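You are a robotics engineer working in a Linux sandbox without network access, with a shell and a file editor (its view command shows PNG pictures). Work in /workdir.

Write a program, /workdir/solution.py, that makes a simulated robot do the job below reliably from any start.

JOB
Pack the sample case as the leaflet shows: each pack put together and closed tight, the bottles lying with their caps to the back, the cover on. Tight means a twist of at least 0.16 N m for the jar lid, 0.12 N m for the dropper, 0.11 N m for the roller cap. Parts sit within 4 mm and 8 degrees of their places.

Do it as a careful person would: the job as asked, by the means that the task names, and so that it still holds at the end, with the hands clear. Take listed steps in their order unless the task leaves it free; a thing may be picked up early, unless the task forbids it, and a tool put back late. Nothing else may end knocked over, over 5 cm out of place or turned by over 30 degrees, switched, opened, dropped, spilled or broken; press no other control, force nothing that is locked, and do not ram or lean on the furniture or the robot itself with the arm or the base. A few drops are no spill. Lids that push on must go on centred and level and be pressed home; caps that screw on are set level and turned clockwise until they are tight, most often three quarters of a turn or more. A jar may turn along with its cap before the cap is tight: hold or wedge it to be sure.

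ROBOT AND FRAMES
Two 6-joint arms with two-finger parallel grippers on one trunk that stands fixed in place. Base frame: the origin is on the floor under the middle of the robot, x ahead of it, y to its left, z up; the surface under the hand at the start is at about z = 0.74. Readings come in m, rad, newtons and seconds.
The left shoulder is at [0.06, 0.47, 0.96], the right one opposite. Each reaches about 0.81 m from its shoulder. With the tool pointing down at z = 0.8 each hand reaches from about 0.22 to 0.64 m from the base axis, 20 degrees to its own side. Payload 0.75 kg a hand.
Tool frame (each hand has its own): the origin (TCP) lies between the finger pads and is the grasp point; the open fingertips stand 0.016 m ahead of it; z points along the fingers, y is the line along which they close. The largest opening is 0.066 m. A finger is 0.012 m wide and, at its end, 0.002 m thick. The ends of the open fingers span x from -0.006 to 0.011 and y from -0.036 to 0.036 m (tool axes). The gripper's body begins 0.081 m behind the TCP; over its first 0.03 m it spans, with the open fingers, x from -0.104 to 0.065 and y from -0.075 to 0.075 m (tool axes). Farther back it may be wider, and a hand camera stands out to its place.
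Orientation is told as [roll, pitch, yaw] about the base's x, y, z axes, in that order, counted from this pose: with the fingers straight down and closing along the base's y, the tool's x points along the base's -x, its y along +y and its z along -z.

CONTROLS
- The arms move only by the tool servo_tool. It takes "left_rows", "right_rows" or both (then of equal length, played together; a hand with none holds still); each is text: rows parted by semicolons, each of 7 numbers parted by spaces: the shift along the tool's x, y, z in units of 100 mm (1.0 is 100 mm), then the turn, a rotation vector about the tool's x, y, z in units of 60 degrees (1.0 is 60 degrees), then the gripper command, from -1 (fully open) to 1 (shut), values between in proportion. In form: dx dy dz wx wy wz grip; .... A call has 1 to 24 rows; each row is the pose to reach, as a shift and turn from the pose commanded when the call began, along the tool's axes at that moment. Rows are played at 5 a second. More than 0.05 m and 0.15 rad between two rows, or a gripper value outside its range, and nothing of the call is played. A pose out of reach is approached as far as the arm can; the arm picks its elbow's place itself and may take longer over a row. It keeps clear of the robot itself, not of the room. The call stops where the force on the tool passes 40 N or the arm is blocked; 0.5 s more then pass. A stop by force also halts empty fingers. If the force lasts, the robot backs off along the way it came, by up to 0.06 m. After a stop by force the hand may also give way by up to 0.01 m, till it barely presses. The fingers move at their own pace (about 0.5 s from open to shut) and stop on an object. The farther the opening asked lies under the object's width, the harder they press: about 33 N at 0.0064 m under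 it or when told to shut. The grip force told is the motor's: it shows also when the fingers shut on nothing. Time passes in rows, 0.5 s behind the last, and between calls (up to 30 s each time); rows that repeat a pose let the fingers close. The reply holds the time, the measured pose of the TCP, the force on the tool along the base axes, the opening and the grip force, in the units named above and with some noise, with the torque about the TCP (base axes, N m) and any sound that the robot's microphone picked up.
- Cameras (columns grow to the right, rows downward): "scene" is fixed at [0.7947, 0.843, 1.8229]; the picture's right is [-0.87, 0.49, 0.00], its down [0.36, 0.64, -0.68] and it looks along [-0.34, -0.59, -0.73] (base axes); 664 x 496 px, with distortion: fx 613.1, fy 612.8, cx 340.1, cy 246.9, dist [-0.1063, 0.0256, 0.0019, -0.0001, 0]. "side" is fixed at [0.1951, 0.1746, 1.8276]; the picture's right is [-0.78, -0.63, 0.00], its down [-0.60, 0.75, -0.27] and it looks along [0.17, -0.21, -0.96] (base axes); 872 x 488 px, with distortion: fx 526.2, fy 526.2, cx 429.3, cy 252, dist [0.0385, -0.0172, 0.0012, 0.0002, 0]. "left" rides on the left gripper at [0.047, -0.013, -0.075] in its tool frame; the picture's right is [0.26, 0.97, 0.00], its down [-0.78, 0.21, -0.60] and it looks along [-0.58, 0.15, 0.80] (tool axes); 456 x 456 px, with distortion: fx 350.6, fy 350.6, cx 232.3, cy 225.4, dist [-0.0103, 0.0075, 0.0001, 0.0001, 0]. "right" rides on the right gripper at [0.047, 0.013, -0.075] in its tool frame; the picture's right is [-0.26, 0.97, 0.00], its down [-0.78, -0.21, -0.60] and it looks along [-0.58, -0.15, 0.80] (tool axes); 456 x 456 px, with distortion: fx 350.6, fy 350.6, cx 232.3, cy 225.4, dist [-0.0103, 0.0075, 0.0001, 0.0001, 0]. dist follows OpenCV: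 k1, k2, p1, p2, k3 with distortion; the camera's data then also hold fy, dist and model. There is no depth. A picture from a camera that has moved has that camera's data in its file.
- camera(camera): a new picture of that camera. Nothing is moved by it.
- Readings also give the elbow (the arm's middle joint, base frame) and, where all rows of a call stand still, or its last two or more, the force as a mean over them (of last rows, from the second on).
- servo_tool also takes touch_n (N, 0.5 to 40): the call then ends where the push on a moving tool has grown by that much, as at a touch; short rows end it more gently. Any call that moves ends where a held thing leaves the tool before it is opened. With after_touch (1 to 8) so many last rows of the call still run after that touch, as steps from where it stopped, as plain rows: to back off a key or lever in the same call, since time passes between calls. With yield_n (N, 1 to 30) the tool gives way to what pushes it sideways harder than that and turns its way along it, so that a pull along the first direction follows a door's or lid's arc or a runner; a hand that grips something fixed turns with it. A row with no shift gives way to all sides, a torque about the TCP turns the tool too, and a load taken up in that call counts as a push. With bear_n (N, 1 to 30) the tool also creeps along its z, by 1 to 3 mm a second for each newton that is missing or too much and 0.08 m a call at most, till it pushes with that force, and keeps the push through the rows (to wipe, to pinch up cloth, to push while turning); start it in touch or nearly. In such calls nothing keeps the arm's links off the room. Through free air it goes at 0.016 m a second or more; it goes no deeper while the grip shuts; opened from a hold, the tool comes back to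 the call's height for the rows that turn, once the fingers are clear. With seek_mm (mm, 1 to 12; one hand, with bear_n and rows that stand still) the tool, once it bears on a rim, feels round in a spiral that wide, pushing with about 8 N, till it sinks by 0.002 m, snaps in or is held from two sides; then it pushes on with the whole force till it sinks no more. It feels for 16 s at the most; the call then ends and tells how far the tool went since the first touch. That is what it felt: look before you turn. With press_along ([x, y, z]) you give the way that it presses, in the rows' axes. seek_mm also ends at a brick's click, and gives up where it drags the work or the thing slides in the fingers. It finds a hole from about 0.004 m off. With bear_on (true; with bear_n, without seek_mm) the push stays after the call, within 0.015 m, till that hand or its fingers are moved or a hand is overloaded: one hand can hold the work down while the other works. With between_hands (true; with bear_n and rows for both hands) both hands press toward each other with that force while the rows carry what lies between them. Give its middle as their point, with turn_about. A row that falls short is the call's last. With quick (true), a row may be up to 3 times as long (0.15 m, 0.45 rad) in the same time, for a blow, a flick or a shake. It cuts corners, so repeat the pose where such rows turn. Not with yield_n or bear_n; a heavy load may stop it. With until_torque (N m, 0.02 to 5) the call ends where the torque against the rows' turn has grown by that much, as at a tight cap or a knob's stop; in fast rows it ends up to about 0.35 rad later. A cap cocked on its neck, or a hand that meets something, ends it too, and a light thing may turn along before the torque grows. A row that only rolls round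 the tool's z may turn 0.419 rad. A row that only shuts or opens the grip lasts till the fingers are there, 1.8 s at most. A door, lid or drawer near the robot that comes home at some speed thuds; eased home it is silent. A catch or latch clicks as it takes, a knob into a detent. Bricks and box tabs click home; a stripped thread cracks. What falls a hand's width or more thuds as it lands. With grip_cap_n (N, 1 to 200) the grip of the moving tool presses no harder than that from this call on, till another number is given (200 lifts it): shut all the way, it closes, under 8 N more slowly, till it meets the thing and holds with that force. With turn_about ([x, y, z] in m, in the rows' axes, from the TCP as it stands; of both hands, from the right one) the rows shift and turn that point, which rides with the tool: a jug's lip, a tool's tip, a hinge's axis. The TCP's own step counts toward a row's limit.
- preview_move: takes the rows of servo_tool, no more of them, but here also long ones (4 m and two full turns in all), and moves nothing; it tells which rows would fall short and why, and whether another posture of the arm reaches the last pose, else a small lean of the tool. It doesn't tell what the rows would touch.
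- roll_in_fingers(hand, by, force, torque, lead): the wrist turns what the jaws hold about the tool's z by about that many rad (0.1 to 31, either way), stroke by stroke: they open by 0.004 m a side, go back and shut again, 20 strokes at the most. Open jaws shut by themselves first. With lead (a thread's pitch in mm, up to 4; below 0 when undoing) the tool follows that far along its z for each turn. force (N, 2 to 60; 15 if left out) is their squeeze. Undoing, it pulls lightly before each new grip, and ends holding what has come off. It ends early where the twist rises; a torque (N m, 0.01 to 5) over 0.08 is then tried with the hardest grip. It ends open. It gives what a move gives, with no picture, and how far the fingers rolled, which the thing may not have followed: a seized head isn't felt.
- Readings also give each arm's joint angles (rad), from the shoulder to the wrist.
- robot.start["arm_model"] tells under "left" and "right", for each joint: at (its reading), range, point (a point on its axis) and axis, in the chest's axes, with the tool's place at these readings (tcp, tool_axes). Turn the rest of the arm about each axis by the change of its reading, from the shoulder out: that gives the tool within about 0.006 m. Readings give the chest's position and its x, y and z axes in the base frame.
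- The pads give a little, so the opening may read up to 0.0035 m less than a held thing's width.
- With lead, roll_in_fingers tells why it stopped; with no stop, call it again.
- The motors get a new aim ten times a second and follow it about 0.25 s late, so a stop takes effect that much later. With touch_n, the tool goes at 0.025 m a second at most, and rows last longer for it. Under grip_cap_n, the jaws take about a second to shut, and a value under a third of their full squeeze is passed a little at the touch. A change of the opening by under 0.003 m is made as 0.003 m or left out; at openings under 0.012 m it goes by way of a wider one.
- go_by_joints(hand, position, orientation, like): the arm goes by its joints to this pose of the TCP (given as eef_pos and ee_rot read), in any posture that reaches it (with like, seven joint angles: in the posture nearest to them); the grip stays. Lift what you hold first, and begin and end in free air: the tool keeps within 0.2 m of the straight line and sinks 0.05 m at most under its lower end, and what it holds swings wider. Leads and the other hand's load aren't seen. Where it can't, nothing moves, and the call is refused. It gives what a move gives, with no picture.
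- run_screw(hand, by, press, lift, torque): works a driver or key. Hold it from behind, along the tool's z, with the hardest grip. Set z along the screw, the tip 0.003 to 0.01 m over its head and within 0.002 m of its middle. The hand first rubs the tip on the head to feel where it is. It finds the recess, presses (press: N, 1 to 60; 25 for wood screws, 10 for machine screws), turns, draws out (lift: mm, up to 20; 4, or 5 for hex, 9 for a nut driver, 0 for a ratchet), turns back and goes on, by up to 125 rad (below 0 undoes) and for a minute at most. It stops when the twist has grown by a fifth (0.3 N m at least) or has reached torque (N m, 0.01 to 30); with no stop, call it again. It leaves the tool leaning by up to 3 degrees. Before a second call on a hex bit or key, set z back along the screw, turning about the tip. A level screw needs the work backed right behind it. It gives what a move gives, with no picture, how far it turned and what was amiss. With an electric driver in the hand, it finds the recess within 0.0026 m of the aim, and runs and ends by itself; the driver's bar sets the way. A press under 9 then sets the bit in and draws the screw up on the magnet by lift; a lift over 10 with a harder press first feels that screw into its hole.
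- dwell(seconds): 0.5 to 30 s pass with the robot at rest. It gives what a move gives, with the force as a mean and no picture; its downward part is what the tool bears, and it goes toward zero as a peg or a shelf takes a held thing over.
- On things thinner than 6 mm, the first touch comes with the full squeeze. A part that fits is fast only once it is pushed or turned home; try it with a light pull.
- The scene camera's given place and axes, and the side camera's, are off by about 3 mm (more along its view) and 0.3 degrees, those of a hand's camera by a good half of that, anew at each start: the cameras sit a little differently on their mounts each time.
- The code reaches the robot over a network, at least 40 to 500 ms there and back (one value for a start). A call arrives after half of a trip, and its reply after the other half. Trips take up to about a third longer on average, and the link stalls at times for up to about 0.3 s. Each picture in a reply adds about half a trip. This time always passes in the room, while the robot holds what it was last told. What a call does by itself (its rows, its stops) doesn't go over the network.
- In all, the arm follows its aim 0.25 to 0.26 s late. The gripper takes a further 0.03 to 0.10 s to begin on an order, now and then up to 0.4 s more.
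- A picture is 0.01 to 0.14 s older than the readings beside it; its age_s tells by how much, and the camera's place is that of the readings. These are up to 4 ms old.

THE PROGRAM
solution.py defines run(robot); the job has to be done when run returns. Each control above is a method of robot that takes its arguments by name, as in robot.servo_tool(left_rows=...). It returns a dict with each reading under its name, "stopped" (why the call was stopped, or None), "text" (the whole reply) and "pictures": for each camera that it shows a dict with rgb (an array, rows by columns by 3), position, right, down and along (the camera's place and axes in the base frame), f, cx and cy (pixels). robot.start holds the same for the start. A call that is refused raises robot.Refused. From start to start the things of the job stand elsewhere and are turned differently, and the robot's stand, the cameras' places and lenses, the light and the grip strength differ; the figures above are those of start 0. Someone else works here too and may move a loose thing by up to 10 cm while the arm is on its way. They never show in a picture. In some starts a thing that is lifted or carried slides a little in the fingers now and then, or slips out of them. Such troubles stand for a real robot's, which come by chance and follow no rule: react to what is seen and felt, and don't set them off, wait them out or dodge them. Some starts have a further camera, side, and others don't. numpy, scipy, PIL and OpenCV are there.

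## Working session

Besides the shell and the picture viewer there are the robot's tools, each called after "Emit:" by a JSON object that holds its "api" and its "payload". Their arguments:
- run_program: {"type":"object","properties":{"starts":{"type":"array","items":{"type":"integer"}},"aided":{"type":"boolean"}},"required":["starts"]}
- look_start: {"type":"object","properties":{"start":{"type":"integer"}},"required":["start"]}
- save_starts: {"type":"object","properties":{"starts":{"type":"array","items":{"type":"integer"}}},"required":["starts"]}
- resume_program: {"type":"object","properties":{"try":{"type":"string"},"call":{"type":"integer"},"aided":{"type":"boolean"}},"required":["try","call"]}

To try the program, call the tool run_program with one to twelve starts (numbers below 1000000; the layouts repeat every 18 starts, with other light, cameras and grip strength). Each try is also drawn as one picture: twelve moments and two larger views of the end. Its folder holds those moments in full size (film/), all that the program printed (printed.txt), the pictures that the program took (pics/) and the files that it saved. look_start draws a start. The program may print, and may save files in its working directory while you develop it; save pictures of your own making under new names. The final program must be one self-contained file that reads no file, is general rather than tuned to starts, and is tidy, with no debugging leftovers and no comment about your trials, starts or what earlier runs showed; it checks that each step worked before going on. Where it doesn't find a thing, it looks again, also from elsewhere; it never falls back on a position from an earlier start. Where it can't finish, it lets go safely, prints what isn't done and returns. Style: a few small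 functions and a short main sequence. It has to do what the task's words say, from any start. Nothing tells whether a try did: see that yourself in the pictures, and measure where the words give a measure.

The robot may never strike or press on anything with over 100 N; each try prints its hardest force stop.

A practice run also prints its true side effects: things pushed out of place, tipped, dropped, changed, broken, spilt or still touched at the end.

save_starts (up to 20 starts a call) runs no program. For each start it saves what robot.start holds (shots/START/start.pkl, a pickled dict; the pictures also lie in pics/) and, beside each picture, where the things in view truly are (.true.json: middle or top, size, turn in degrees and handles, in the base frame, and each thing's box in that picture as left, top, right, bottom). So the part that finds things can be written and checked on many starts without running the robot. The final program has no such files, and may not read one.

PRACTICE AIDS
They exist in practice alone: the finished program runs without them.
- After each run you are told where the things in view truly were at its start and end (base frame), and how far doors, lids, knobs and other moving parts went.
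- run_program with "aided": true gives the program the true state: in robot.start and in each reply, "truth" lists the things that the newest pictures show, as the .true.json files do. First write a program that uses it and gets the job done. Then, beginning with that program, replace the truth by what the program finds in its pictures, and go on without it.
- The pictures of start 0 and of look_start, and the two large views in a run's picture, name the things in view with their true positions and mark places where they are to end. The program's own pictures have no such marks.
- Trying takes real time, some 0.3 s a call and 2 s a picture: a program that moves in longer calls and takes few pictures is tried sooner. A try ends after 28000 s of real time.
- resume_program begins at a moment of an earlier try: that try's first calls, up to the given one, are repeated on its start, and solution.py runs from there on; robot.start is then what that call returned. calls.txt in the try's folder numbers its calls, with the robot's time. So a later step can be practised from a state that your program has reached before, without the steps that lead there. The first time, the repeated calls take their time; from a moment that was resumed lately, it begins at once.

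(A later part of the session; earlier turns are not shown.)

```bash
cd /workdir; cat src/e_things.py src/i_skills.py
```

```text
# ---------------------------------------------------------------- the things (mm; z runs from the foot up)

BOARD_TOP, TABLE_TOP, FOAM_TOP = 0.75, 0.74, 26


def dome(radius, top):
    return [(radius * np.cos(a), top - radius + radius * np.sin(a)) for a in np.array([0, 30, 60, 85]) * DEG]


SHAPES = {
    'case': Shape(block(158, 254, 0, 6), np.vstack([block(144, 240, 6, 24.8), rectangle(141.6, 237.6, FOAM_TOP)]), step=4,
                  marks=[ring(27.2, FOAM_TOP, 34, 84), rectangle(48.5, 48.5, FOAM_TOP, -38, 84),
                         rectangle(108, 35.5, FOAM_TOP, 0, 18), rectangle(82.5, 22.8, FOAM_TOP, 0, -29),
                         rectangle(90, 42.4, FOAM_TOP, 0, -83)]),
    'board': Shape(block(320, 880, -10, 0), step=6),
    'leaflet': Shape(np.vstack([rectangle(2, 420, -2), rectangle(2, 420, 259, x=150)]), block(182, 418, -10, -7, x=99), step=8),
    'hanger': Shape(block(64, 60, 0, 3), block(44, 3, 3, 61.5, y=28), block(44, 3, 3, 61.5, y=-28),
                    block(48, 60, 61.5, 64.5), step=3),
    'jar': Shape(lathe((26.2, 0), (26.2, 22)), lathe((23.8, 22), (23.8, 32)), marks=[ring(21.6, 32), ring(21.7, 4.8)],
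                 clear=True),
    'cup': Shape(lathe((20, 0), (20.4, 27)), lathe((24, 27), (24, 28)), marks=[ring(18.5, 28)]),
    'liner': Shape(lathe((15, 0), (17, 6.5)), lathe((23.6, 6.5), (23.6, 8))),
    'lid': Shape(lathe((26.5, 0), (26.5, 17)), marks=[ring(24.3, 0)]),
    'dropper bottle': Shape(lathe((16.2, 0), (16.2, 52.5), (13.7, 58.2), (8.8, 61.8)), lathe((8.8, 61.8), (8.8, 76))),
    'dropper': Shape(lathe((2, -52), (3.5, -44), (3.5, 0)), lathe((11.5, 0), (11.5, 17)), lathe((6.7, 17), *dome(6.7, 42))),
    'roller bottle': Shape(lathe((8.8, 0), (9.9, 1.2), (9.9, 50.3), (8.2, 52)), lathe((7.4, 52), (7.4, 63))),
    'insert': Shape(lathe((5.2, 0), (5.4, 8)), lathe((7.5, 8), (7.5, 16)), lathe(*dome(4.5, 20)), step=1),
    'roller cap': Shape(lathe((10, 0), (10, 26.4)), marks=[ring(8.3, 0)]),
    'perfume bottle': Shape(block(23, 39.4, 0.2, 59.8), lathe((8.3, 59.8), (8.3, 71)), lathe((5.6, 71), (5.6, 82))),
    'perfume cap': Shape(lathe((11.3, 0), (11.3, 27)), marks=[ring(8.3, 0)]),
    'compact': Shape(block(45.2, 45.2, 0, 18), marks=[ring(10.9, 18), ring(13.1, 18)]),
    'cover': Shape(block(248, 152, 0, 56), lathe((11.7, 56), (11.7, 74.3)), clear=True, step=4),
}
HANGING = shift(Z * 64.5 * MM)
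TABLE = Shape(block(900, 1300, -300, -10, x=285), block(3000, 200, -300, 1000, y=-750), step=500)
STAND = Shape(block(430, 1210, 760, 835, x=-30), *(np.vstack([ring(radius, z, 60, y, 12) for z in (835, top)])
                                                   for y in (470, -470) for radius, top in ((110, 855), (80, 1020))), step=500)
UNKNOWN = Shape(block(900, 1400, -120, 0, x=640), step=500)


class Thing:
    """Something with a shape and a pose, which is given in the frame of its parent: a hand, a thing or the room."""

    def __init__(self, name, shape):
        self.name, self.shape = name, shape
        self.parent, self.local, self.last = None, None, None
        self.tight = False

    @property
    def known(self):
        return self.local is not None and (not isinstance(self.parent, Thing) or self.parent.known)

    @property
    def pose(self):
        return self.local if self.parent is None else self.parent.pose @ self.local

    @property
    def root(self):
        """The hand that carries it, or the lowest thing of its pack."""
        return self if self.parent is None else self.parent.root if isinstance(self.parent, Thing) else self.parent

    @property
    def base(self):
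        """The lowest thing of its pack, case and hanger left out."""
        return self.parent if isinstance(self.parent, Thing) and self.parent.name not in ('case', 'hanger') else self

    def distance(self, points):
        return self.shape.distance(carry(inv(self.pose), points))

    def put(self, pose, parent=None):
        self.parent, self.local = parent, pose if parent is None else inv(parent.pose) @ pose

    def lose(self):
        self.last, self.parent, self.local = self.pose, None, None

    def seen(self, view):
        """Its pose in the camera's frame when the picture was taken."""
        moved = view.hands[self.root][0] @ inv(self.root.pose) if self.root in view.hands else np.eye(4)
        return inv(view.pose) @ moved @ self.pose

    @property
    def middle(self):
        return carry(self.pose, self.shape.middle)

    def bears(self, other):
        return other is self or isinstance(other.parent, Thing) and self.bears(other.parent)


# ---------------------------------------------------------------- planning grasps

ROUND, SQUARE, FLAT = np.arange(0, 360, 15), np.arange(0, 360, 90), np.array([0, 180])
TOP, SIDE, BOTTOM = (0, 10, 20, 30), (90, 75, 105, 60, 120, 50, 130), (180, 170, 160, 150)
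Grip = namedtuple('Grip', 'pose width bonus')
Way = namedtuple('Way', 'score pose start')
Plan = namedtuple('Plan', 'score arm grip way')


def grips(width, station, leans, back, azimuths=ROUND):
    """Tool poses in a thing's frame, the first lean preferred. Lean is 0 from its top, 90 from its side (degrees);
    the fingertips reach `back` past its axis at the height `station` (mm)."""
    depth = shift(np.array([-3, 0, back - 16.4]) * MM)
    return [Grip(frame(Z * station * MM, heading(azimuth) * np.sin(lean * DEG) - Z * np.cos(lean * DEG),
                       heading(azimuth + side * np.pi / 2)) @ depth, width * MM, -0.05 * rank)
            for rank, lean in enumerate(leans) for azimuth in azimuths * DEG for side in ((1, -1) if lean % 180 else (1,))]


def watchful(options):
    """The grips from which the camera sees past the thing to what is under it; best if it looks a little aslant."""
    slants = [angle(grip.pose[:3, :3] @ (CAMERA[1][:3, 3] * [1, 0, 1] - PADS), Z) / DEG for grip in options]
    return [grip._replace(bonus=grip.bonus - 0.3 * (slant < 15)) for grip, slant in zip(options, slants) if slant < 60]


FITTING = {
    'jar': grips(51.2, 26, TOP, 8),
    'cup': grips(46.8, 27, TOP, 3),
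    'liner': grips(46.6, 7, TOP, 2.5),
    'lid': grips(53.4, 12, TOP, 8),
    'dropper': watchful(grips(23, 11, TOP + (45, 60), 6)),
    'insert': watchful(grips(14.8, 13.5, (60, 70, 50), 4) + grips(14.8, 13.5, TOP, 4)),
    'roller cap': watchful(grips(20, 17, (60, 70, 50), 6) + grips(20, 17, TOP, 8)),
    'perfume cap': watchful(grips(22.6, 17, TOP, 8) + grips(22.6, 17, (60, 70, 50), 6)),
    'dropper bottle': grips(32.2, 38, (120, 110, 100, 130), 4),
    'roller bottle': grips(19.8, 38, (120, 110, 100, 130), 4),
    'perfume bottle': grips(39.6, 40, (120, 110, 100, 130), 2, FLAT),
    'compact': grips(45.2, 14, TOP, 3, SQUARE),
    'cover': grips(23, 66, TOP + (40, 50), 7),
}
FOOT = {
    'jar': grips(51.2, 8, [180], 6),
    'cup': grips(40, 8, BOTTOM, 6),
    'liner': grips(32.5, 3, BOTTOM, 2.5),
    'lid': grips(53.4, 4, BOTTOM, 4),
    'dropper': grips(23, 6, SIDE, 6),
    'insert': grips(10.6, 3, BOTTOM, 3),
    'roller cap': grips(20, 6, BOTTOM, 5),
    'perfume cap': grips(22.6, 6, BOTTOM, 5),
    'dropper bottle': grips(32.2, 8, [180], 6),
    'roller bottle': grips(19.8, 8, [180], 6),
    'perfume bottle': grips(39.6, 8, BOTTOM, 6, FLAT),
    'compact': grips(45.2, 4, BOTTOM, 3, SQUARE),
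    'cover': [],
}
CARRYING = {
    **FITTING,
    'jar': FITTING['jar'] + grips(51.2, 13, SIDE, 6),
    'cup': FITTING['cup'] + grips(40.4, 12, SIDE, 6),
    'dropper': FITTING['dropper'] + grips(23, 8.5, SIDE, 6),
    'insert': grips(14.8, 12, SIDE, 4) + grips(14.8, 13, TOP, 4),
    'roller cap': grips(20, 13.5, SIDE, 6) + grips(20, 17, TOP, 8),
    'perfume cap': grips(22.6, 13.5, SIDE, 6) + grips(22.6, 17, TOP, 8),
    'dropper bottle': grips(32.2, 38, SIDE + (140, 40), 6),
    'roller bottle': grips(19.8, 38, SIDE + (140, 40, 30), 6),
    'perfume bottle': (grips(39.6, 42, SIDE + (140, 40), 5, FLAT) + grips(39.6, 54, TOP, 6, FLAT)
                       + grips(39.6, 18, (130, 140, 150), 5, FLAT)),
    'compact': FITTING['compact'] + grips(45.2, 9, SIDE, 0, SQUARE),
}
SQUEEZE = {'cup': 3 * MM, 'liner': 3 * MM}
LIFTS = {'dropper': 80 * MM, 'cover': 65 * MM}


def grips_on(cell, thing, table):
    """A thing's grips in one of these tables; once the lid is on, the jar is taken by that."""
    lid = cell['lid']
    if lid.parent is thing and table is not FOOT:
        return [grip._replace(pose=lid.local @ grip.pose) for grip in table['lid']]
    return table[thing.name]


def spun(pose, azimuths=ROUND):
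    return [pose @ turn(Z * azimuth * DEG) for azimuth in azimuths]


def backed(pose, by=45 * MM):
    return pose @ shift(-Z * by)


def raised(pose, by):
    return shift(Z * by) @ pose


def lift(thing):
    return LIFTS.get(thing.name, 40 * MM)


def wide(grip, spare=16 * MM):
    return min(grip.width + spare, WIDEST)


def ease(q):
    """From 1 for a posture far from all limits down to 0."""
    return min(1, *((q - LOWEST) / 0.4), *((HIGHEST - q) / 0.4)) - 0.05 * abs(q[3])


def best_way(cell, arm, poses, exits, opening, but=(), floor=-np.inf):
    """The best way to one of these tool poses, if any scores above floor; 2 is the most, for an easy posture with
    room round it. A straight move must be free to each of exits(pose), and the way starts at the first of them."""
    found = [(ease(q) - 0.3 * (1 + (pose @ arm.mount)[2, 2]), index, q)
             for index, pose in enumerate(poses) if (q := arm.posture(pose)) is not None]
    best, other, nothing = None, cell.other(arm), np.zeros((0, 3))
    ignored = [cell['board'], *but] + [other] * (not cell.pack(other))
    for score, index, q in sorted(found, reverse=True):
        if score + 1 <= floor:
            break
        lines = [arm.line(q, steps(poses[index], end)) for end in exits(poses[index])]
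        if None in lines:
            continue
        balls = arm.balls(q, opening)
        above, aloft = (cell[name].distance(balls[:, :3]) - balls[:, 3] for name in ('board', 'case'))
        room = min(cell.clearance(arm, [q] + sum(lines, []), opening, nothing, ignored),
                   np.minimum(above, aloft)[balls[:, 3] > 8 * MM].min())
        score = min(score, *(ease(line[-1]) + 0.2 for line in lines)) + min(room / (12 * MM), 1)
        if room > 1.5 * MM and score > floor and above.min() > 0.3 * MM:
            floor, best = score, Way(score, poses[index], lines[0][-1])
    return best


def way_down(cell, arm, thing, grip, goals, but=(), floor=-np.inf):
    """The best way to set a thing, held by this grip, at one of the goals; `but` are the things that it goes into."""
    def exits(at):
        return [raised(at, lift(thing)), backed(at, 30 * MM)] + [raised(step @ at, 12 * MM) for step in lead]

    case = cell['case']
    lead = [case.pose @ step @ inv(case.pose) for step in SEATS[thing.name].lead if case in but]
    return best_way(cell, arm, [goal @ grip.pose for goal in goals], exits, wide(grip, 8 * MM), [*cell.on(thing), *but], floor)


def holds(cell, arms, thing, options, pose):
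    """The plans to take a thing that rests at pose, the best first."""
    def exits(at):
        return [backed(at), raised(at, lift(thing))]

    slant = 0.2 if thing.shape.round else 0.4
    upright = [grip for grip in options if abs(pose[2, :3] @ grip.pose[:3, 1]) < slant and pose[2, :3] @ grip.pose[:3, 2] < -0.3]
    but = cell.on(thing.base) + [cell['case']] * bool(cell['case'].distance(carry(pose, thing.shape.middle) - Z * 15 * MM) < 0)
    found = [(arm, grip, best_way(cell, arm, [pose @ grip.pose], exits, wide(grip), but)) for arm in arms for grip in upright]
    return sorted((Plan(way.score + grip.bonus, arm, grip, way) for arm, grip, way in found if way), key=lambda plan: -plan.score)


def plan_move(cell, thing, plans, goals, but=(), floor=0.0):
    """The best of these holds for setting the thing at one of the goals, if it scores above floor."""
    best = None
    for plan in plans:
        down = plan.score > floor and way_down(cell, plan.arm, thing, plan.grip, goals, but, floor - plan.grip.bonus)
        if down:
            floor = min(plan.score, down.score + plan.grip.bonus)
            best = plan._replace(score=floor)
    return best


def stance(shape, tipped):
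    """The pose of a shape that rests at the origin, tipped by 0 (standing), 90 (lying) or other degrees."""
    corners = carry(turn(Y * tipped * DEG), shape.corners)
    return shift(-(corners.min(0) + corners.max(0) * [1, 1, 0]) / [2, 2, 1]) @ turn(Y * tipped * DEG)


def rests(thing):
    """How far a thing may be tipped (degrees) when it is set down, the nearest to its present stance first."""
    width, _, height = np.ptp(thing.shape.corners, axis=0)
    options = [90] if thing.name in ('dropper', 'insert') else [0, 180] if width > height else [0, 90]
    return sorted(options, key=lambda tipped: abs(tipped * DEG - angle(thing.pose[:3, 2], Z)))


def alike(thing, pose):
    """The poses in which a thing fills the same room."""
    return spun(pose, ROUND if thing.shape.round and abs(pose[2, 2]) < 0.5 else FLAT)


def free_places(cell, thing, tipped, count=400):
    """Random poses on the board that leave room round the thing."""
    others = [row for row in cell.obstacles(None, [cell['board'], *cell.on(thing)]) if row[0] is not TABLE]
    skin = np.vstack([carry(inv(thing.pose) @ part.pose, part.shape.skin) for part in cell.on(thing)])
    for _ in range(count):
        x, y, yaw = cell.random.uniform(-1, 1, 3) * [0.14, 0.42, np.pi]
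        place = screw([x, y, 0, 0, 0, yaw]) @ stance(thing.shape, tipped)
        points = carry(cell['board'].pose @ place, skin)
        if ((abs(carry(place, skin)[:, :2]) < [0.148, 0.42]).all()
                and all(shape.distance(carry(back, points)).min() > 18 * MM for shape, _, back in others)):
            yield cell['board'].pose @ place


# ---------------------------------------------------------------- taking and setting down

def creep_to(arm, pose, along):
    """Goes the last stretch to pose, making up the lag on the way."""
    arm.move(shift(-along * 8 * MM) @ pose)
    arm.correct()
    arm.move(shift(-along * 3 * MM) @ pose, 0.03)
    arm.correct()
    arm.move(pose, 0.03)


def close_on(arm, thing, grip):
    """Goes in from the side of the grip, shuts the fingers and tells if the thing is between them."""
    creep_to(arm, thing.pose @ grip.pose, arm.aim[:3, 2])
    arm.grip = grip.width - SQUEEZE.get(thing.name, grip.width)
    arm.play([arm.goal] * 5)
    note('  closed on', thing.name, arm.opening * 1000, arm.lag * 1000)
    return arm.holding and -2.6 * MM < arm.opening - grip.width < 2 * MM


def centred(arm, thing):
    """The pose in the hand of a thing that the fingers have drawn to the middle between them."""
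    local = inv(arm.pose) @ thing.pose
    return shift(-Y * carry(local, Z * np.clip((PADS - local[:3, 3]) @ local[:3, 2], 0, 0.08))[1]) @ local


def approach(cell, arm, way, opening):
    """Goes to the start of a way and takes a picture from there."""
    cell.park(cell.other(arm))
    arm.grip = opening
    cell.travel(arm, way.start)
    return cell.look(arm)


def grasp(cell, thing, plan):
    note('grasp', thing.name, plan.arm.name, plan.score, plan.way.start)
    base, view = thing.base, approach(cell, plan.arm, plan.way, wide(plan.grip))
    confirm(base, *adjust(cell, [view], resting(cell, base)))
    H.check(cell, base)
    if not close_on(plan.arm, thing, plan.grip):
        base.lose()
        raise Trouble(f'missed the {thing.name}')


def lift_off(cell, arm, thing):
    thing.parent, thing.local = arm, centred(arm, thing)
    arm.move(raised(arm.aim, lift(thing)))
    measure_held(cell, cell.look(arm), thing)


def lower(arm, pose):
    """Goes down to pose in short steps, or till something holds the hand up; gives how far above pose it is."""
    lags = []  # dev
    for step in steps(arm.aim, pose, 4 * MM):
        lags.append(arm.lag[2] * 1000)  # dev
        if arm.lag[2] < -4.5 * MM:
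            break
        arm.move(step, 0.011)
    note('    lowered', np.array(lags).round(1), arm.lag * 1000, 'tips', ((arm.balls(arm.q) @ [0, 0, 1, -1]).min() - BOARD_TOP) * 1000, 'over', (arm.pose[2, 3] - pose[2, 3]) * 1000)
    return arm.pose[2, 3] - pose[2, 3]


def present_grip(thing):
    return Grip(inv(thing.local), thing.root.opening, 0)


def carry_over(cell, thing, goals, but=()):
    """Brings a held thing above the goal that suits the arm best; gives that goal and a picture from there."""
    arm = thing.root
    way = way_down(cell, arm, thing, present_grip(thing), goals, but)
    if not way:
        raise Trouble(f'found no way to set the {thing.name} down')
    cell.travel(arm, way.start)
    goal, view = way.pose @ thing.local, cell.look(arm)
    measure_held(cell, view, thing)
    return goal, view


def set_down(cell, thing, goals):
    arm, (goal, _) = thing.root, carry_over(cell, thing, goals)
    arm.move(raised(goal @ inv(thing.local), 6 * MM))
    arm.settle()
    lower(arm, raised(goal @ inv(thing.local), -1.5 * MM))
    let_go(arm, thing, goal)


def let_go(arm, thing, pose, parent=None, rise=0.0):
    arm.move(raised(arm.aim, rise - arm.lag[2]))
    thing.put(pose, parent)
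    release(arm, 30 * MM)


def release(arm, back=45 * MM):
    arm.set_grip(arm.opening + 8 * MM)
    arm.move(backed(arm.aim, back))


def put_aside(cell, thing):
    """Sets a held thing down at a free place, if need be from a little above it; tells if there was a way."""
    for drop, tipped in itertools.product((0, 3 * MM, 6 * MM), rests(thing)):
        goals = [raised(goal, drop) for pose in free_places(cell, thing, tipped, 150) for goal in alike(thing, pose)]
        if way_down(cell, thing.root, thing, present_grip(thing), goals):
            set_down(cell, thing, goals)
            thing.put(raised(thing.pose, -drop))
            return True
    return False


def put_ready(cell, thing, rate):
    """Sets a held thing down at a free place that rates well; tells if there was one."""
    for pose in (pose for tipped in rests(thing) if tipped < 180 for pose in free_places(cell, thing, tipped)):
        if way_down(cell, thing.root, thing, present_grip(thing), alike(thing, pose), floor=0.5) and rate(pose) > 0.9:
            set_down(cell, thing, alike(thing, pose))
            return True
    return False


def relocate(cell, thing, tipped, rate, floor):
    """Sets a thing down at a free place, if one rates above floor and an arm can take it there; with a low floor, by any grip."""
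    empty_hands(cell)
    plans, best = holds(cell, cell.arms, thing, grips_on(cell, thing, CARRYING), thing.pose), None
    if floor <= 0.3:
        plans = [plan._replace(score=plan.score + max(0, 1.2 - plans[0].score)) for plan in plans]
    for pose in free_places(cell, thing, tipped):
        if floor > min(1.6, plans[0].score - 0.1 if plans else 0):
            break
        plan = plan_move(cell, thing, plans, alike(thing, pose), floor=floor)
        score = plan and min(plan.score, rate(pose))
        if plan and score > floor:
            best, floor = (plan, pose), score + 0.05
    note('relocate', thing.name, floor, best and best[1][:3, 3])
    if best:
        grasp(cell, thing, best[0])
        lift_off(cell, best[0].arm, thing)
        set_down(cell, thing, alike(thing, best[1]))
    return bool(best)


def make_room(cell, thing):
    """Moves the nearest loose part away from a thing that is hemmed in."""
    parts = [part for part in cell.loose() if part is not thing and part.name in CARRYING and part.distance(thing.middle) < 0.08]
    return any(relocate(cell, part, rests(part)[0], lambda pose: 1.7 * (norm(pose[:3, 3] - thing.middle) > 0.14), 0.3)
               for part in sorted(parts, key=lambda part: part.distance(thing.middle)))
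```

```bash
cd /workdir; cat src/j_joints.py src/l_job.py
```

```text
# ---------------------------------------------------------------- putting things together

Seat = namedtuple('Seat', 'base poses entry play lead doubt', defaults=[(), 0])


def on_axis(base, foot, entry, play):
    """A round seat: the height of the thing's foot in it, how much higher the thing is clear of it,
    and under what height it counts as being in (mm)."""
    return Seat(base, spun(shift(Z * foot * MM)), entry * MM, play * MM)


def laid(y, foot, axis, turns, entry, play, dip):
    """The pocket of a pack. With a dip (degrees), the cap goes in first and is slid up to the pocket's end."""
    middle = np.array([0, y, axis]) * MM
    lead = [shift(middle + np.array([x, 0, 8.5]) * MM) @ turn(Y * dip * DEG) @ shift(-middle) for x in (-3.5, 3) if dip]
    return Seat('case', spun(shift(middle + X * foot * MM) @ turn(Y * np.pi / 2), turns), entry * MM, play * MM, lead)


SEATS = {
    'jar': Seat('case', spun(shift(np.array([34, 84, 12]) * MM)), 14 * MM, 9 * MM),
    'cup': on_axis('jar', 5, 27, 15),
    'liner': on_axis('jar', 27, 6, 10),
    'lid': on_axis('jar', 27.5, 8, 6),
    'dropper': on_axis('dropper bottle', 65, 63, 9),
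    'insert': on_axis('roller bottle', 56, 7, 8)._replace(doubt=3.5 * MM),
    'roller cap': on_axis('roller bottle', 56.5, 19, 6.5),
    'perfume cap': on_axis('perfume bottle', 62, 20, 6),
    'dropper bottle': laid(18, -51, 29, ROUND, 14, 11.5, 0),
    'roller bottle': laid(-29, -37.7, 27, ROUND, 10, 8.5, 9),
    'perfume bottle': laid(-83, -43, 26, FLAT, 13, 8.5, 9),
    'compact': Seat('case', spun(shift(np.array([-38, 84, 17]) * MM), SQUARE), 9 * MM, 7 * MM),
    'cover': Seat('case', spun(shift(Z * 6 * MM) @ turn(Z * np.pi / 2), FLAT), 48 * MM, 10 * MM),
}
HANGER = on_axis('hanger', 64.5, 52, 9)
END_FOR_END = shift(Z * 27 * MM) @ turn(X * np.pi)


def seats(cell, seat):
    return [cell[seat.base].pose @ pose for pose in seat.poses]


def watch(cell, view, thing, case):
    """Measures a held thing and the case under it, from two sides, with the other hand's camera."""
    other = cell.other(thing.root)
    views = look_twice(cell, thing.middle - Z * 30 * MM, (0.25, 0.3) + thing.shape.radius * np.array([0.55, 0.7]),
                       lambda towards_eye: -towards_eye[2], [other])
    cell.park(other)
    for search in (True, False) if views else ():
        freedom = Freedom(cell, thing, [1.5] * 3, [0.55, 3, 0.55], thing.root.pose @ shift(PADS))
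        confirm(case, adjust(cell, views, freedom, resting(cell, case, 2, 1), wobble=1, search=search)[1])
    H.check(cell, thing, case)
    if thing.name != 'cover':
        for search in (not views, False):
            adjust(cell, [view] + views, in_hand(cell, thing), resting(cell, case, 2, 1), wobble=2, search=search)
    [H.show(cell, view, cell.on(thing) + [case], f'mate_{thing.name}{k}', 1, 228) for k, view in enumerate([view] + views)]


def peer(cell, view, thing, base, close):
    """Measures a held thing and what stands under it, from where the hand is and again from the pose `close` on the base."""
    arm = thing.root
    confirm(base.root, *adjust(cell, [view], resting(cell, base.root)))
    arm.move(base.pose @ close @ inv(thing.local))
    arm.settle()
    views, held = [view, cell.look(arm)], thing.local
    measure_held(cell, views[1], thing)
    if norm(small_step(held, thing.local) / np.repeat([1.5 * MM, 3 * DEG], 3)) > 1:
        del views[0]
    adjust(cell, views, in_hand(cell, thing, 0.7), resting(cell, base.root, 1, 1.2 if len(views) > 1 else 0.1))
    H.show(cell, views[-1], [thing, base], 'mate_' + thing.name, 1, 228)


def line_up(cell, thing, seat):
    """Brings a held thing over its seat and measures both; gives the pose that it is to have in the seat's base."""
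    base = cell[seat.base]
    goal, view = carry_over(cell, thing, seats(cell, seat), cell.on(base.root))
    local = inv(base.pose) @ goal
    if base.name == 'case':
        watch(cell, view, thing, base)
    else:
        peer(cell, view, thing, base, raised(local, seat.entry + 5 * MM))
    H.check(cell, thing, base)
    return local


def mate(cell, thing, seat):
    """Lowers a held thing into a seat and lets go. Where it lands on the rim, it tries a little to the side; where
    its height leaves doubt, it feels for the rim to compare. A cap that goes on nowhere at all is upside down."""
    def feel(along, across):
        aside = [shift((along * ahead + across * np.cross(Z, ahead)) * 1.5 * MM) @ pose for pose in path]
        arm.move(raised(aside[0], min(seat.entry + MM, arm.pose[2, 3] - path[-1][2, 3]) + 3 * MM), 0.03)
        arm.settle(free=Z)
        gaps.append([lower(arm, pose) for pose in aside][-1])
        return gaps[-1]

    arm, base, gaps = thing.root, cell[seat.base], []
    height, cell.heard = base.root.pose[2, 3], ''
    local = line_up(cell, thing, seat)
    path = [base.pose @ step @ local @ inv(thing.local) for step in (*seat.lead, shift(-Z * MM))]
    base.root.local[2, 3] = height
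    ahead = unit((path[-1] @ arm.mount)[:3, 2] * [1, 1, 0])
    for along, across in ((0, 0), (1, 0), (-1, 0), (0, 1), (0, -1), (2, 0), (-2, 0), (1, 1), (-1, -1), (1, -1), (-1, 1)):
        gap = feel(along, across)
        if gap < seat.play - seat.doubt or gap < seat.play and feel(along, across + 2.7) - feel(along, across) > 3.5 * MM:
            let_go(arm, thing, base.pose @ local, base, 1.5 * MM * ('bottle' in thing.name) - 2 * MM * ('bottle' in base.name))
            return check_seat(cell, arm, thing, seat)
    if thing.name.endswith(' cap') and min(gaps) > seat.entry - MM:
        thing.local = thing.local @ END_FOR_END
    raise Trouble(f'the {thing.name} did not go into its seat')


def shows_seated(cell, view, thing):
    if thing.root.name != 'case':
        adjust(cell, [view], resting(cell, thing.root, 4))
    local, middle = thing.local, thing.middle
    match, = adjust(cell, [view], Freedom(cell, thing, [1.5] * 3, [0.3] * 3, shift(middle)))
    off, thing.local = norm(thing.middle - middle), local
    H.show(cell, view, [thing], 'seated_' + thing.name, 1, 228)
    return match.share > 0.25 and off < 4.5 * MM


def check_seat(cell, arm, thing, seat):
    """Makes sure that a thing sits in its seat: from two sides if that is in the case or if there is doubt."""
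    if seat.base == 'case' or not shows_seated(cell, cell.look(arm), thing):
        thing.lose()
        guess = guess_seated(cell, thing, seat)
        if guess.evidence > CERTAIN:
            thing.put(guess.pose, guess.parent)
    H.check(cell, thing)
    if thing.parent is not cell[seat.base]:
        raise Trouble(f'the {thing.name} does not seem to be in its seat')


def empty_hands(cell, but=None):
    """Sets down whatever the hands hold."""
    for arm in cell.arms:
        if (thing := cell.held(arm)) in (None, but) or put_aside(cell, thing):
            continue
        if thing.name == 'dropper' and cell['hanger'].known:
            mate(cell, thing, HANGER)
        elif not (hand_over(cell, thing, grips_on(cell, thing, CARRYING)) and put_aside(cell, thing)):
            raise Trouble(f'found no place for the {thing.name}')


def way_on_top(cell, arm, thing, pose, height, opening):
    """The best way to bring the fingertips, straight down, to this height (mm) over a thing standing at pose."""
    return best_way(cell, arm, [pose @ grip.pose for grip in grips(0, height, [0], 0)], lambda at: [backed(at)], opening,
                    cell.on(thing.base))


def press_in(cell, arm, thing, height, opening):
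    """Presses a push fit with the fingertips, harder and harder till it snaps in."""
    base = thing.parent
    way = way_on_top(cell, arm, thing, thing.pose, height, opening)
    if not way:
        raise Trouble(f'found no way to press on the {thing.name}')
    local = inv(thing.pose) @ way.pose
    view = approach(cell, arm, way, 30 * MM)
    confirm(base, *adjust(cell, [view], resting(cell, base)))
    arm.set_grip(opening)
    creep_to(arm, raised(thing.pose @ local, 3 * MM), -Z)
    lower(arm, raised(thing.pose @ local, -4 * MM))
    for force in range(4, 44, 3):
        if 'snap' in cell.heard or arm.force[2] > 33:
            break
        arm.press(-Z * force)
        note('    press', force, arm.force, (inv(base.pose) @ arm.pose)[:3, 3] * 1000, cell.heard)
    arm.press(np.zeros(3))
    arm.move(backed(arm.aim))
    if 'snap' not in cell.heard:
        thing.lose()
        raise Trouble(f'the {thing.name} did not snap in')


def turned_about(axis, by, tool):
    """The tool's pose after a turn, clockwise as the tool sees it, about the z of the pose `axis`."""
    return axis @ turn(Z * np.sign(tool[:3, 2] @ axis[:3, 2]) * by) @ inv(axis) @ tool


def turning(tool, axis, by):
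    return [turned_about(axis, share, tool) for share in np.arange(0.14, by, 0.14)]


def stroke(cell, arm, pose, cap):
    """As much of a turn of the cap as the arm can make from this pose."""
    poses, q = turning(pose, cap.pose, 5.8), arm.posture(pose)
    for count, step in enumerate(poses):
        path = arm.line(q, [step])
        if not path or ease(path[0]) < 0.1 or count % 3 == 0 and cell.clearance(arm, path, but=cell.on(cap.root)) < 5 * MM:
            return poses[:count]
        q = path[0]
    return poses


def run_down(cell, arm, cap):
    """Starts a cap on its thread, as far as one stroke goes, and lifts the pack by it."""
    plans = holds(cell, [arm], cap, [grip for grip in FITTING[cap.name] if grip.pose[2, 2] < -0.8], cap.pose)
    if not plans:
        raise Trouble(f'found no way to turn the {cap.name}')
    plan = max(plans, key=lambda plan: len(stroke(cell, arm, plan.way.pose, cap)) / 10 + plan.score)
    grasp(cell, cap, plan)
    poses = stroke(cell, arm, arm.aim, cap)
    arm.press(-Z * 7)
    z0 = arm.pose[2, 3]  # dev
    arm.follow(poses)
    note('  stroke', len(poses) * 8, (arm.pose[2, 3] - z0) * 1000, arm.torque[2])
    arm.press(np.zeros(3))
    lift_off(cell, arm, cap.parent)


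# ---------------------------------------------------------------- work with both hands

@contextmanager
def imagined(arm, q):
    real, arm.q = arm.q, q
    try:
        yield
    finally:
        arm.q = real


def meeting(cell, thing, options, rolling):
    """A posture for the hand that carries a thing, and a plan for the other hand to take hold of it in the air."""
    giver, best, floor = thing.root, None, 0.0
    for count in range(8000):
        middle = cell['board'].pose[:3, 3] + cell.random.uniform([-0.13, -0.1, 0.14], [0, 0.1, 0.3])
        pose = shift(middle) @ turn(Rotation.random(rng=cell.random).as_rotvec()) @ shift(-thing.shape.middle)
        q = giver.posture(pose @ inv(thing.local), 0.3)
        if floor > 1.7 - count / 5000:
            break
        if q is None or pose[2, 2] < 0.1 or giver.line(q, steps(giver.tool(q), backed(giver.tool(q)))) is None:
            continue
        with imagined(giver, q):
            for grip in options:
                if plan := plan_hold(cell, thing, grip, rolling, floor):
                    best, floor = (q, plan), plan.score
    note('meeting', count, floor, best and best[0], best and best[1].way.start)
    return best


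def plan_hold(cell, thing, grip, rolling, floor):
    """A plan for the free hand to take this grip on a carried thing, with room for a whole stroke if it is to roll."""
    giver, pose, nothing = thing.root, thing.pose @ grip.pose, np.zeros((0, 3))
    taker = cell.other(giver)
    q = taker.posture(pose)
    if q is None or rolling and not -2.9 < q[5] < -2.6:
        return None
    way = best_way(cell, taker, [pose], lambda at: [backed(at)], wide(grip), cell.on(thing), floor - grip.bonus - 0.5 * rolling)
    sweep = way and taker.line(q, turning(pose, thing.pose, 5.6) if rolling else [pose])
    if not sweep or cell.clearance(taker, sweep[::3], wide(grip), nothing, cell.on(thing)) < 4 * MM:
        return None
    with imagined(taker, q):
        leaving = giver.line(giver.q, steps(giver.pose, backed(giver.pose)))
        if cell.clearance(giver, [giver.q] + leaving, giver.opening + 8 * MM, nothing) > 2 * MM:
            return Plan(way.score + grip.bonus + 0.5 * rolling, taker, grip, way)


def hold_too(cell, thing, plan):
    """The free hand takes hold of what the other one carries; gives the thing's pose in that hand, or None if it misses."""
    view, local, seen = approach(cell, plan.arm, plan.way, wide(plan.grip)), thing.local, Thing(thing.name, thing.shape)
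    adjust(cell, [view], in_other_hand(cell, thing))
    H.show(cell, view, cell.on(thing), 'hold_' + thing.name, 1, 228)
    seen.local, thing.local = thing.pose, local
    return centred(plan.arm, seen) if close_on(plan.arm, seen, plan.grip) else None


def hand_over(cell, thing, options):
    """Passes a thing to the other hand, if that can take one of these grips."""
    options = [grip for grip in options if angle(grip.pose[:3, 2], thing.local[2, :3]) > 65 * DEG]
    giver, (q, plan) = thing.root, options and meeting(cell, thing, options, False) or (None, None)
    if plan:
        cell.travel(giver, q)
        measure_held(cell, cell.look(giver), thing)
        if (local := hold_too(cell, thing, plan)) is None:
            raise Trouble(f'missed the {thing.name} in the other hand')
        thing.parent, thing.local = plan.arm, local
        release(giver)
        measure_held(cell, cell.look(plan.arm), thing)
    return bool(plan)


def regrip(cell, thing, goals, but, rate):
    """Brings a badly held thing a step nearer to the goals: into the other hand, or down at a place that rates well."""
    taker = cell.other(thing.root)
    fitting = [grip for grip in grips_on(cell, thing, FITTING)
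               if way_down(cell, taker, thing, grip, goals, [*but, thing.root], 0.7)]
    return (hand_over(cell, thing, fitting) or put_ready(cell, thing, rate)
            or hand_over(cell, thing, FOOT[thing.name]) or hand_over(cell, thing, grips_on(cell, thing, CARRYING)))


def twist_tight(arm, giver, axis, twist):
    """Turns in short steps till the two wrists feel clearly more than this twist, or slip at a little more."""
    felt, turned, start, tight = [0.0] * 6, 0.0, arm.aim, False
    while not tight and turned < 5.6:
        turned += 0.06 if felt[-1] > twist + 0.03 else 0.14
        path = arm.line(arm.goal, [turned_about(axis, turned, start)])
        if not path or path[0][5] > 2.8:
            break
        arm.play(path)
        felt.append((giver.torque - arm.torque) @ arm.pose[:3, 2] / 2)
        tight = np.mean(felt[-2:]) > twist + 0.12 or np.mean(felt[-6:]) > twist + 0.02 and min(felt[-6:]) > 0.7 * twist
    note('  felt', np.array(felt[6:]), giver.opening * 1000, arm.opening * 1000)
    return tight


def tighten(cell, cap, twist):
    """One hand holds the cap while the other turns the foot of the pack; gives the pack's pose in that one."""
    pack, giver = cap.parent, cap.root
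    q, plan = meeting(cell, pack, FOOT[pack.name], True) or (None, None)
    if not plan:
        raise Trouble(f'found no way to hold the {pack.name} in both hands')
    cell.travel(giver, q)
    measure_held(cell, cell.look(giver), pack)
    for _ in range(4):
        if (local := hold_too(cell, pack, plan)) is None:
            if not plan.arm.holding:
                cap.put(cap.pose, giver)
                pack.lose()
            raise Trouble(f'missed the {pack.name} under its cap')
        if twist_tight(plan.arm, giver, plan.arm.aim @ local, twist):
            return local
        release(plan.arm)
    raise Trouble(f'the {cap.name} did not get tight')


# ---------------------------------------------------------------- the job

SEARCH_ORDER = ['hanger', 'cup', 'compact', 'dropper bottle', 'roller bottle', 'perfume bottle', 'liner', 'lid', 'roller cap',
                'cover', 'insert', 'perfume cap', 'jar']
TWIST = {'lid': 0.16, 'dropper': 0.12, 'roller cap': 0.11}
PRESS = {'insert': (16, 10.5 * MM), 'perfume cap': (27, 8 * MM)}
HOME = {'lid': 22.5, 'dropper': 62, 'roller cap': 52, 'insert': 55, 'perfume cap': 60.5}


def stand_ready(cell, bottle, enough=0.1):
    """Stands a bottle where the right hand can work on its neck, from above and from the side."""
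    def rate(pose):
        ways = [way_on_top(cell, cell.right, bottle, pose, height, 44 * MM) for height in (65, 125)]
        ways.append(best_way(cell, cell.right, [pose @ grip.pose for grip in grips(0, 70, [60], 6, ROUND[::2])],
                             lambda at: [raised(at, 40 * MM), backed(at)], 30 * MM, cell.on(bottle)))
        return min(way.score if way else 0 for way in ways)

    def handy(pose):
        return 1.7 - 5 * norm(pose[:2, 3] - [0.42, -0.25])

    for _ in range(3):
        upright = angle(bottle.pose[:3, 2], Z) < 3 * DEG and bottle.pose[2, 3] < BOARD_TOP + 5 * MM
        score = rate(bottle.pose) if upright else 0
        note('stand_ready', bottle.name, score)
        if score > enough or relocate(cell, bottle, 0, rate, score + 0.3) or score > 0.4:
            return
        if not relocate(cell, bottle, 90, handy, 0.3) and not make_room(cell, bottle):
            break
    raise Trouble(f'found no place to stand the {bottle.name}')


def fetch(cell, arms, thing, goals, but):
    """Gets a thing into a hand so that it can be set at one of the goals; shifts it or its neighbours if need be."""
    def plan_from(pose):
        return plan_move(cell, thing, holds(cell, arms, thing, grips_on(cell, thing, FITTING), pose), goals, but)

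    def score_from(pose):
        return getattr(plan_from(pose), 'score', 0)

    def take():
        for tipped in [tipped for tipped in rests(thing) if tipped < 180 and thing.parent is None]:
            if (score := score_from(thing.pose)) < 0.7:
                relocate(cell, thing, tipped, score_from, score + 0.3)
        direct, any_grip = plan_from(thing.pose), grips_on(cell, thing, CARRYING) + FOOT[thing.name]
        for plan in [direct] if direct else holds(cell, cell.arms, thing, any_grip, thing.pose)[:1]:
            grasp(cell, thing, plan)
            lift_off(cell, plan.arm, thing)
        return thing.root in cell.arms or make_room(cell, thing)

    for _ in range(8):
        held = thing.root in cell.arms
        if held and way_down(cell, thing.root, thing, present_grip(thing), goals, but):
            return
        if not (regrip(cell, thing, goals, but, score_from) if held else take()):
            break
    raise Trouble(f'found no way to take the {thing.name} to its seat')


def put_in(cell, thing):
    seat = SEATS[thing.name]
    base = cell[seat.base]
    empty_hands(cell, but=thing)
    if thing.root not in cell.arms:
        review(cell, thing, base)
    if 'bottle' in base.name:
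        stand_ready(cell, base, 1.1)
    fetch(cell, [cell.right] if 'bottle' in base.name else cell.arms, thing, seats(cell, seat), cell.on(base.root))
    mate(cell, thing, seat)


def press_home(cell, thing):
    empty_hands(cell)
    stand_ready(cell, thing.parent)
    press_in(cell, cell.right, thing, *PRESS[thing.name])
    thing.local, thing.tight = shift(Z * HOME[thing.name] * MM), True


def screw_tight(cell, cap):
    pack = cap.parent
    arm = cell.left if pack.name == 'jar' else cell.right
    empty_hands(cell)
    if pack.name != 'jar':
        stand_ready(cell, pack)
    run_down(cell, arm, cap)
    local = tighten(cell, cap, TWIST[cap.name])
    cap.local, cap.tight = shift(Z * HOME[cap.name] * MM), True
    if pack.name != 'jar':
        pack.parent, pack.local = cell.other(arm), local
    release(cell.other(pack.root))


JOB = [
    (put_in, 'jar'), (put_in, 'cup'), (put_in, 'liner'), (put_in, 'lid'), (screw_tight, 'lid'),
    (put_in, 'dropper'), (screw_tight, 'dropper'), (put_in, 'dropper bottle'),
    (put_in, 'insert'), (press_home, 'insert'), (put_in, 'roller cap'), (screw_tight, 'roller cap'), (put_in, 'roller bottle'),
    (put_in, 'perfume cap'), (press_home, 'perfume cap'), (put_in, 'perfume bottle'),
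    (put_in, 'compact'), (put_in, 'cover'),
]


def steps_left(cell):
    return [(action, name) for action, name in JOB
            if not (cell[name].parent is cell[SEATS[name].base] if action is put_in else cell[name].tight)]


def back_off(cell, trouble):
    """Reports the trouble, opens the empty hands and takes both hands clear of what they may touch."""
    note('TROUBLE', trouble)
    print(f'Setback: {trouble}.')
    for arm in sorted(cell.arms, key=lambda arm: bool(cell.held(arm))):
        arm.push = np.zeros(3)
        with suppress(Trouble):
            if thing := cell.held(arm):
                if arm.pose[2, 3] < BOARD_TOP + 0.14:
                    arm.move(raised(arm.aim, lift(thing)), 0.05)
            elif arm.holding or arm.pose[2, 3] < BOARD_TOP + 0.12 or cell.clearance(arm, [arm.q]) < 10 * MM:
                release(arm)
        with suppress(Trouble):
            arm.anchor()


def persist(cell, action, *arguments):
    for _ in range(2):
        try:
            return action(cell, *arguments)
        except (Trouble, ValueError) as trouble:
            back_off(cell, trouble)
    return action(cell, *arguments)


def get_ready(cell):
    """Finds the case, calibrates the arms on it and finds the parts."""
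    with cell.wary(0.112):
        for arm in cell.arms:
            arm.anchor()
        persist(cell, find_case)
        views = persist(cell, calibrate, cell.left) + persist(cell, calibrate, cell.right) + persist(cell, survey)
    for arm in cell.arms:
        balance(cell, arm, [view for view in views if view.arm is arm])
    H.save(cell, 'surveyed')
    cell['dropper'].parent, cell['dropper'].local = cell['hanger'], HANGING
    for name in SEARCH_ORDER:
        persist(cell, find, cell[name], views, 2.5)
    persist(cell, orient_caps, cell.known())


def work(cell):
    """Does the steps in their order; after trouble it finds what has gone astray and goes on from how things stand."""
    failures = Counter()
    while left := steps_left(cell):
        action, name = step = left[0]
        try:
            for thing in cell.things.values():
                if thing.local is None:
                    search(cell, thing)
            if steps_left(cell)[:1] == [step]:
                H.save(cell, f'{action.__name__}_{name}'.replace(' ', '_'))
                if failures[step] % 3 == 2:
                    empty_hands(cell)
                action(cell, cell[name])
        except (Trouble, ValueError) as trouble:
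            failures[step] += 1
            back_off(cell, trouble)
            if failures[step] > 6:
                raise


def run(robot):
    cell = Cell(robot)
    try:
        get_ready(cell)
        work(cell)
    except Exception as trouble:
        H.crash()
        print(f'Stopped: {trouble}. Not done:', ', '.join(f'{action.__name__} ({name})' for action, name in steps_left(cell)))
        with suppress(Trouble):
            empty_hands(cell)
    for arm in cell.arms:
        with suppress(Trouble):
            cell.park(arm)
```

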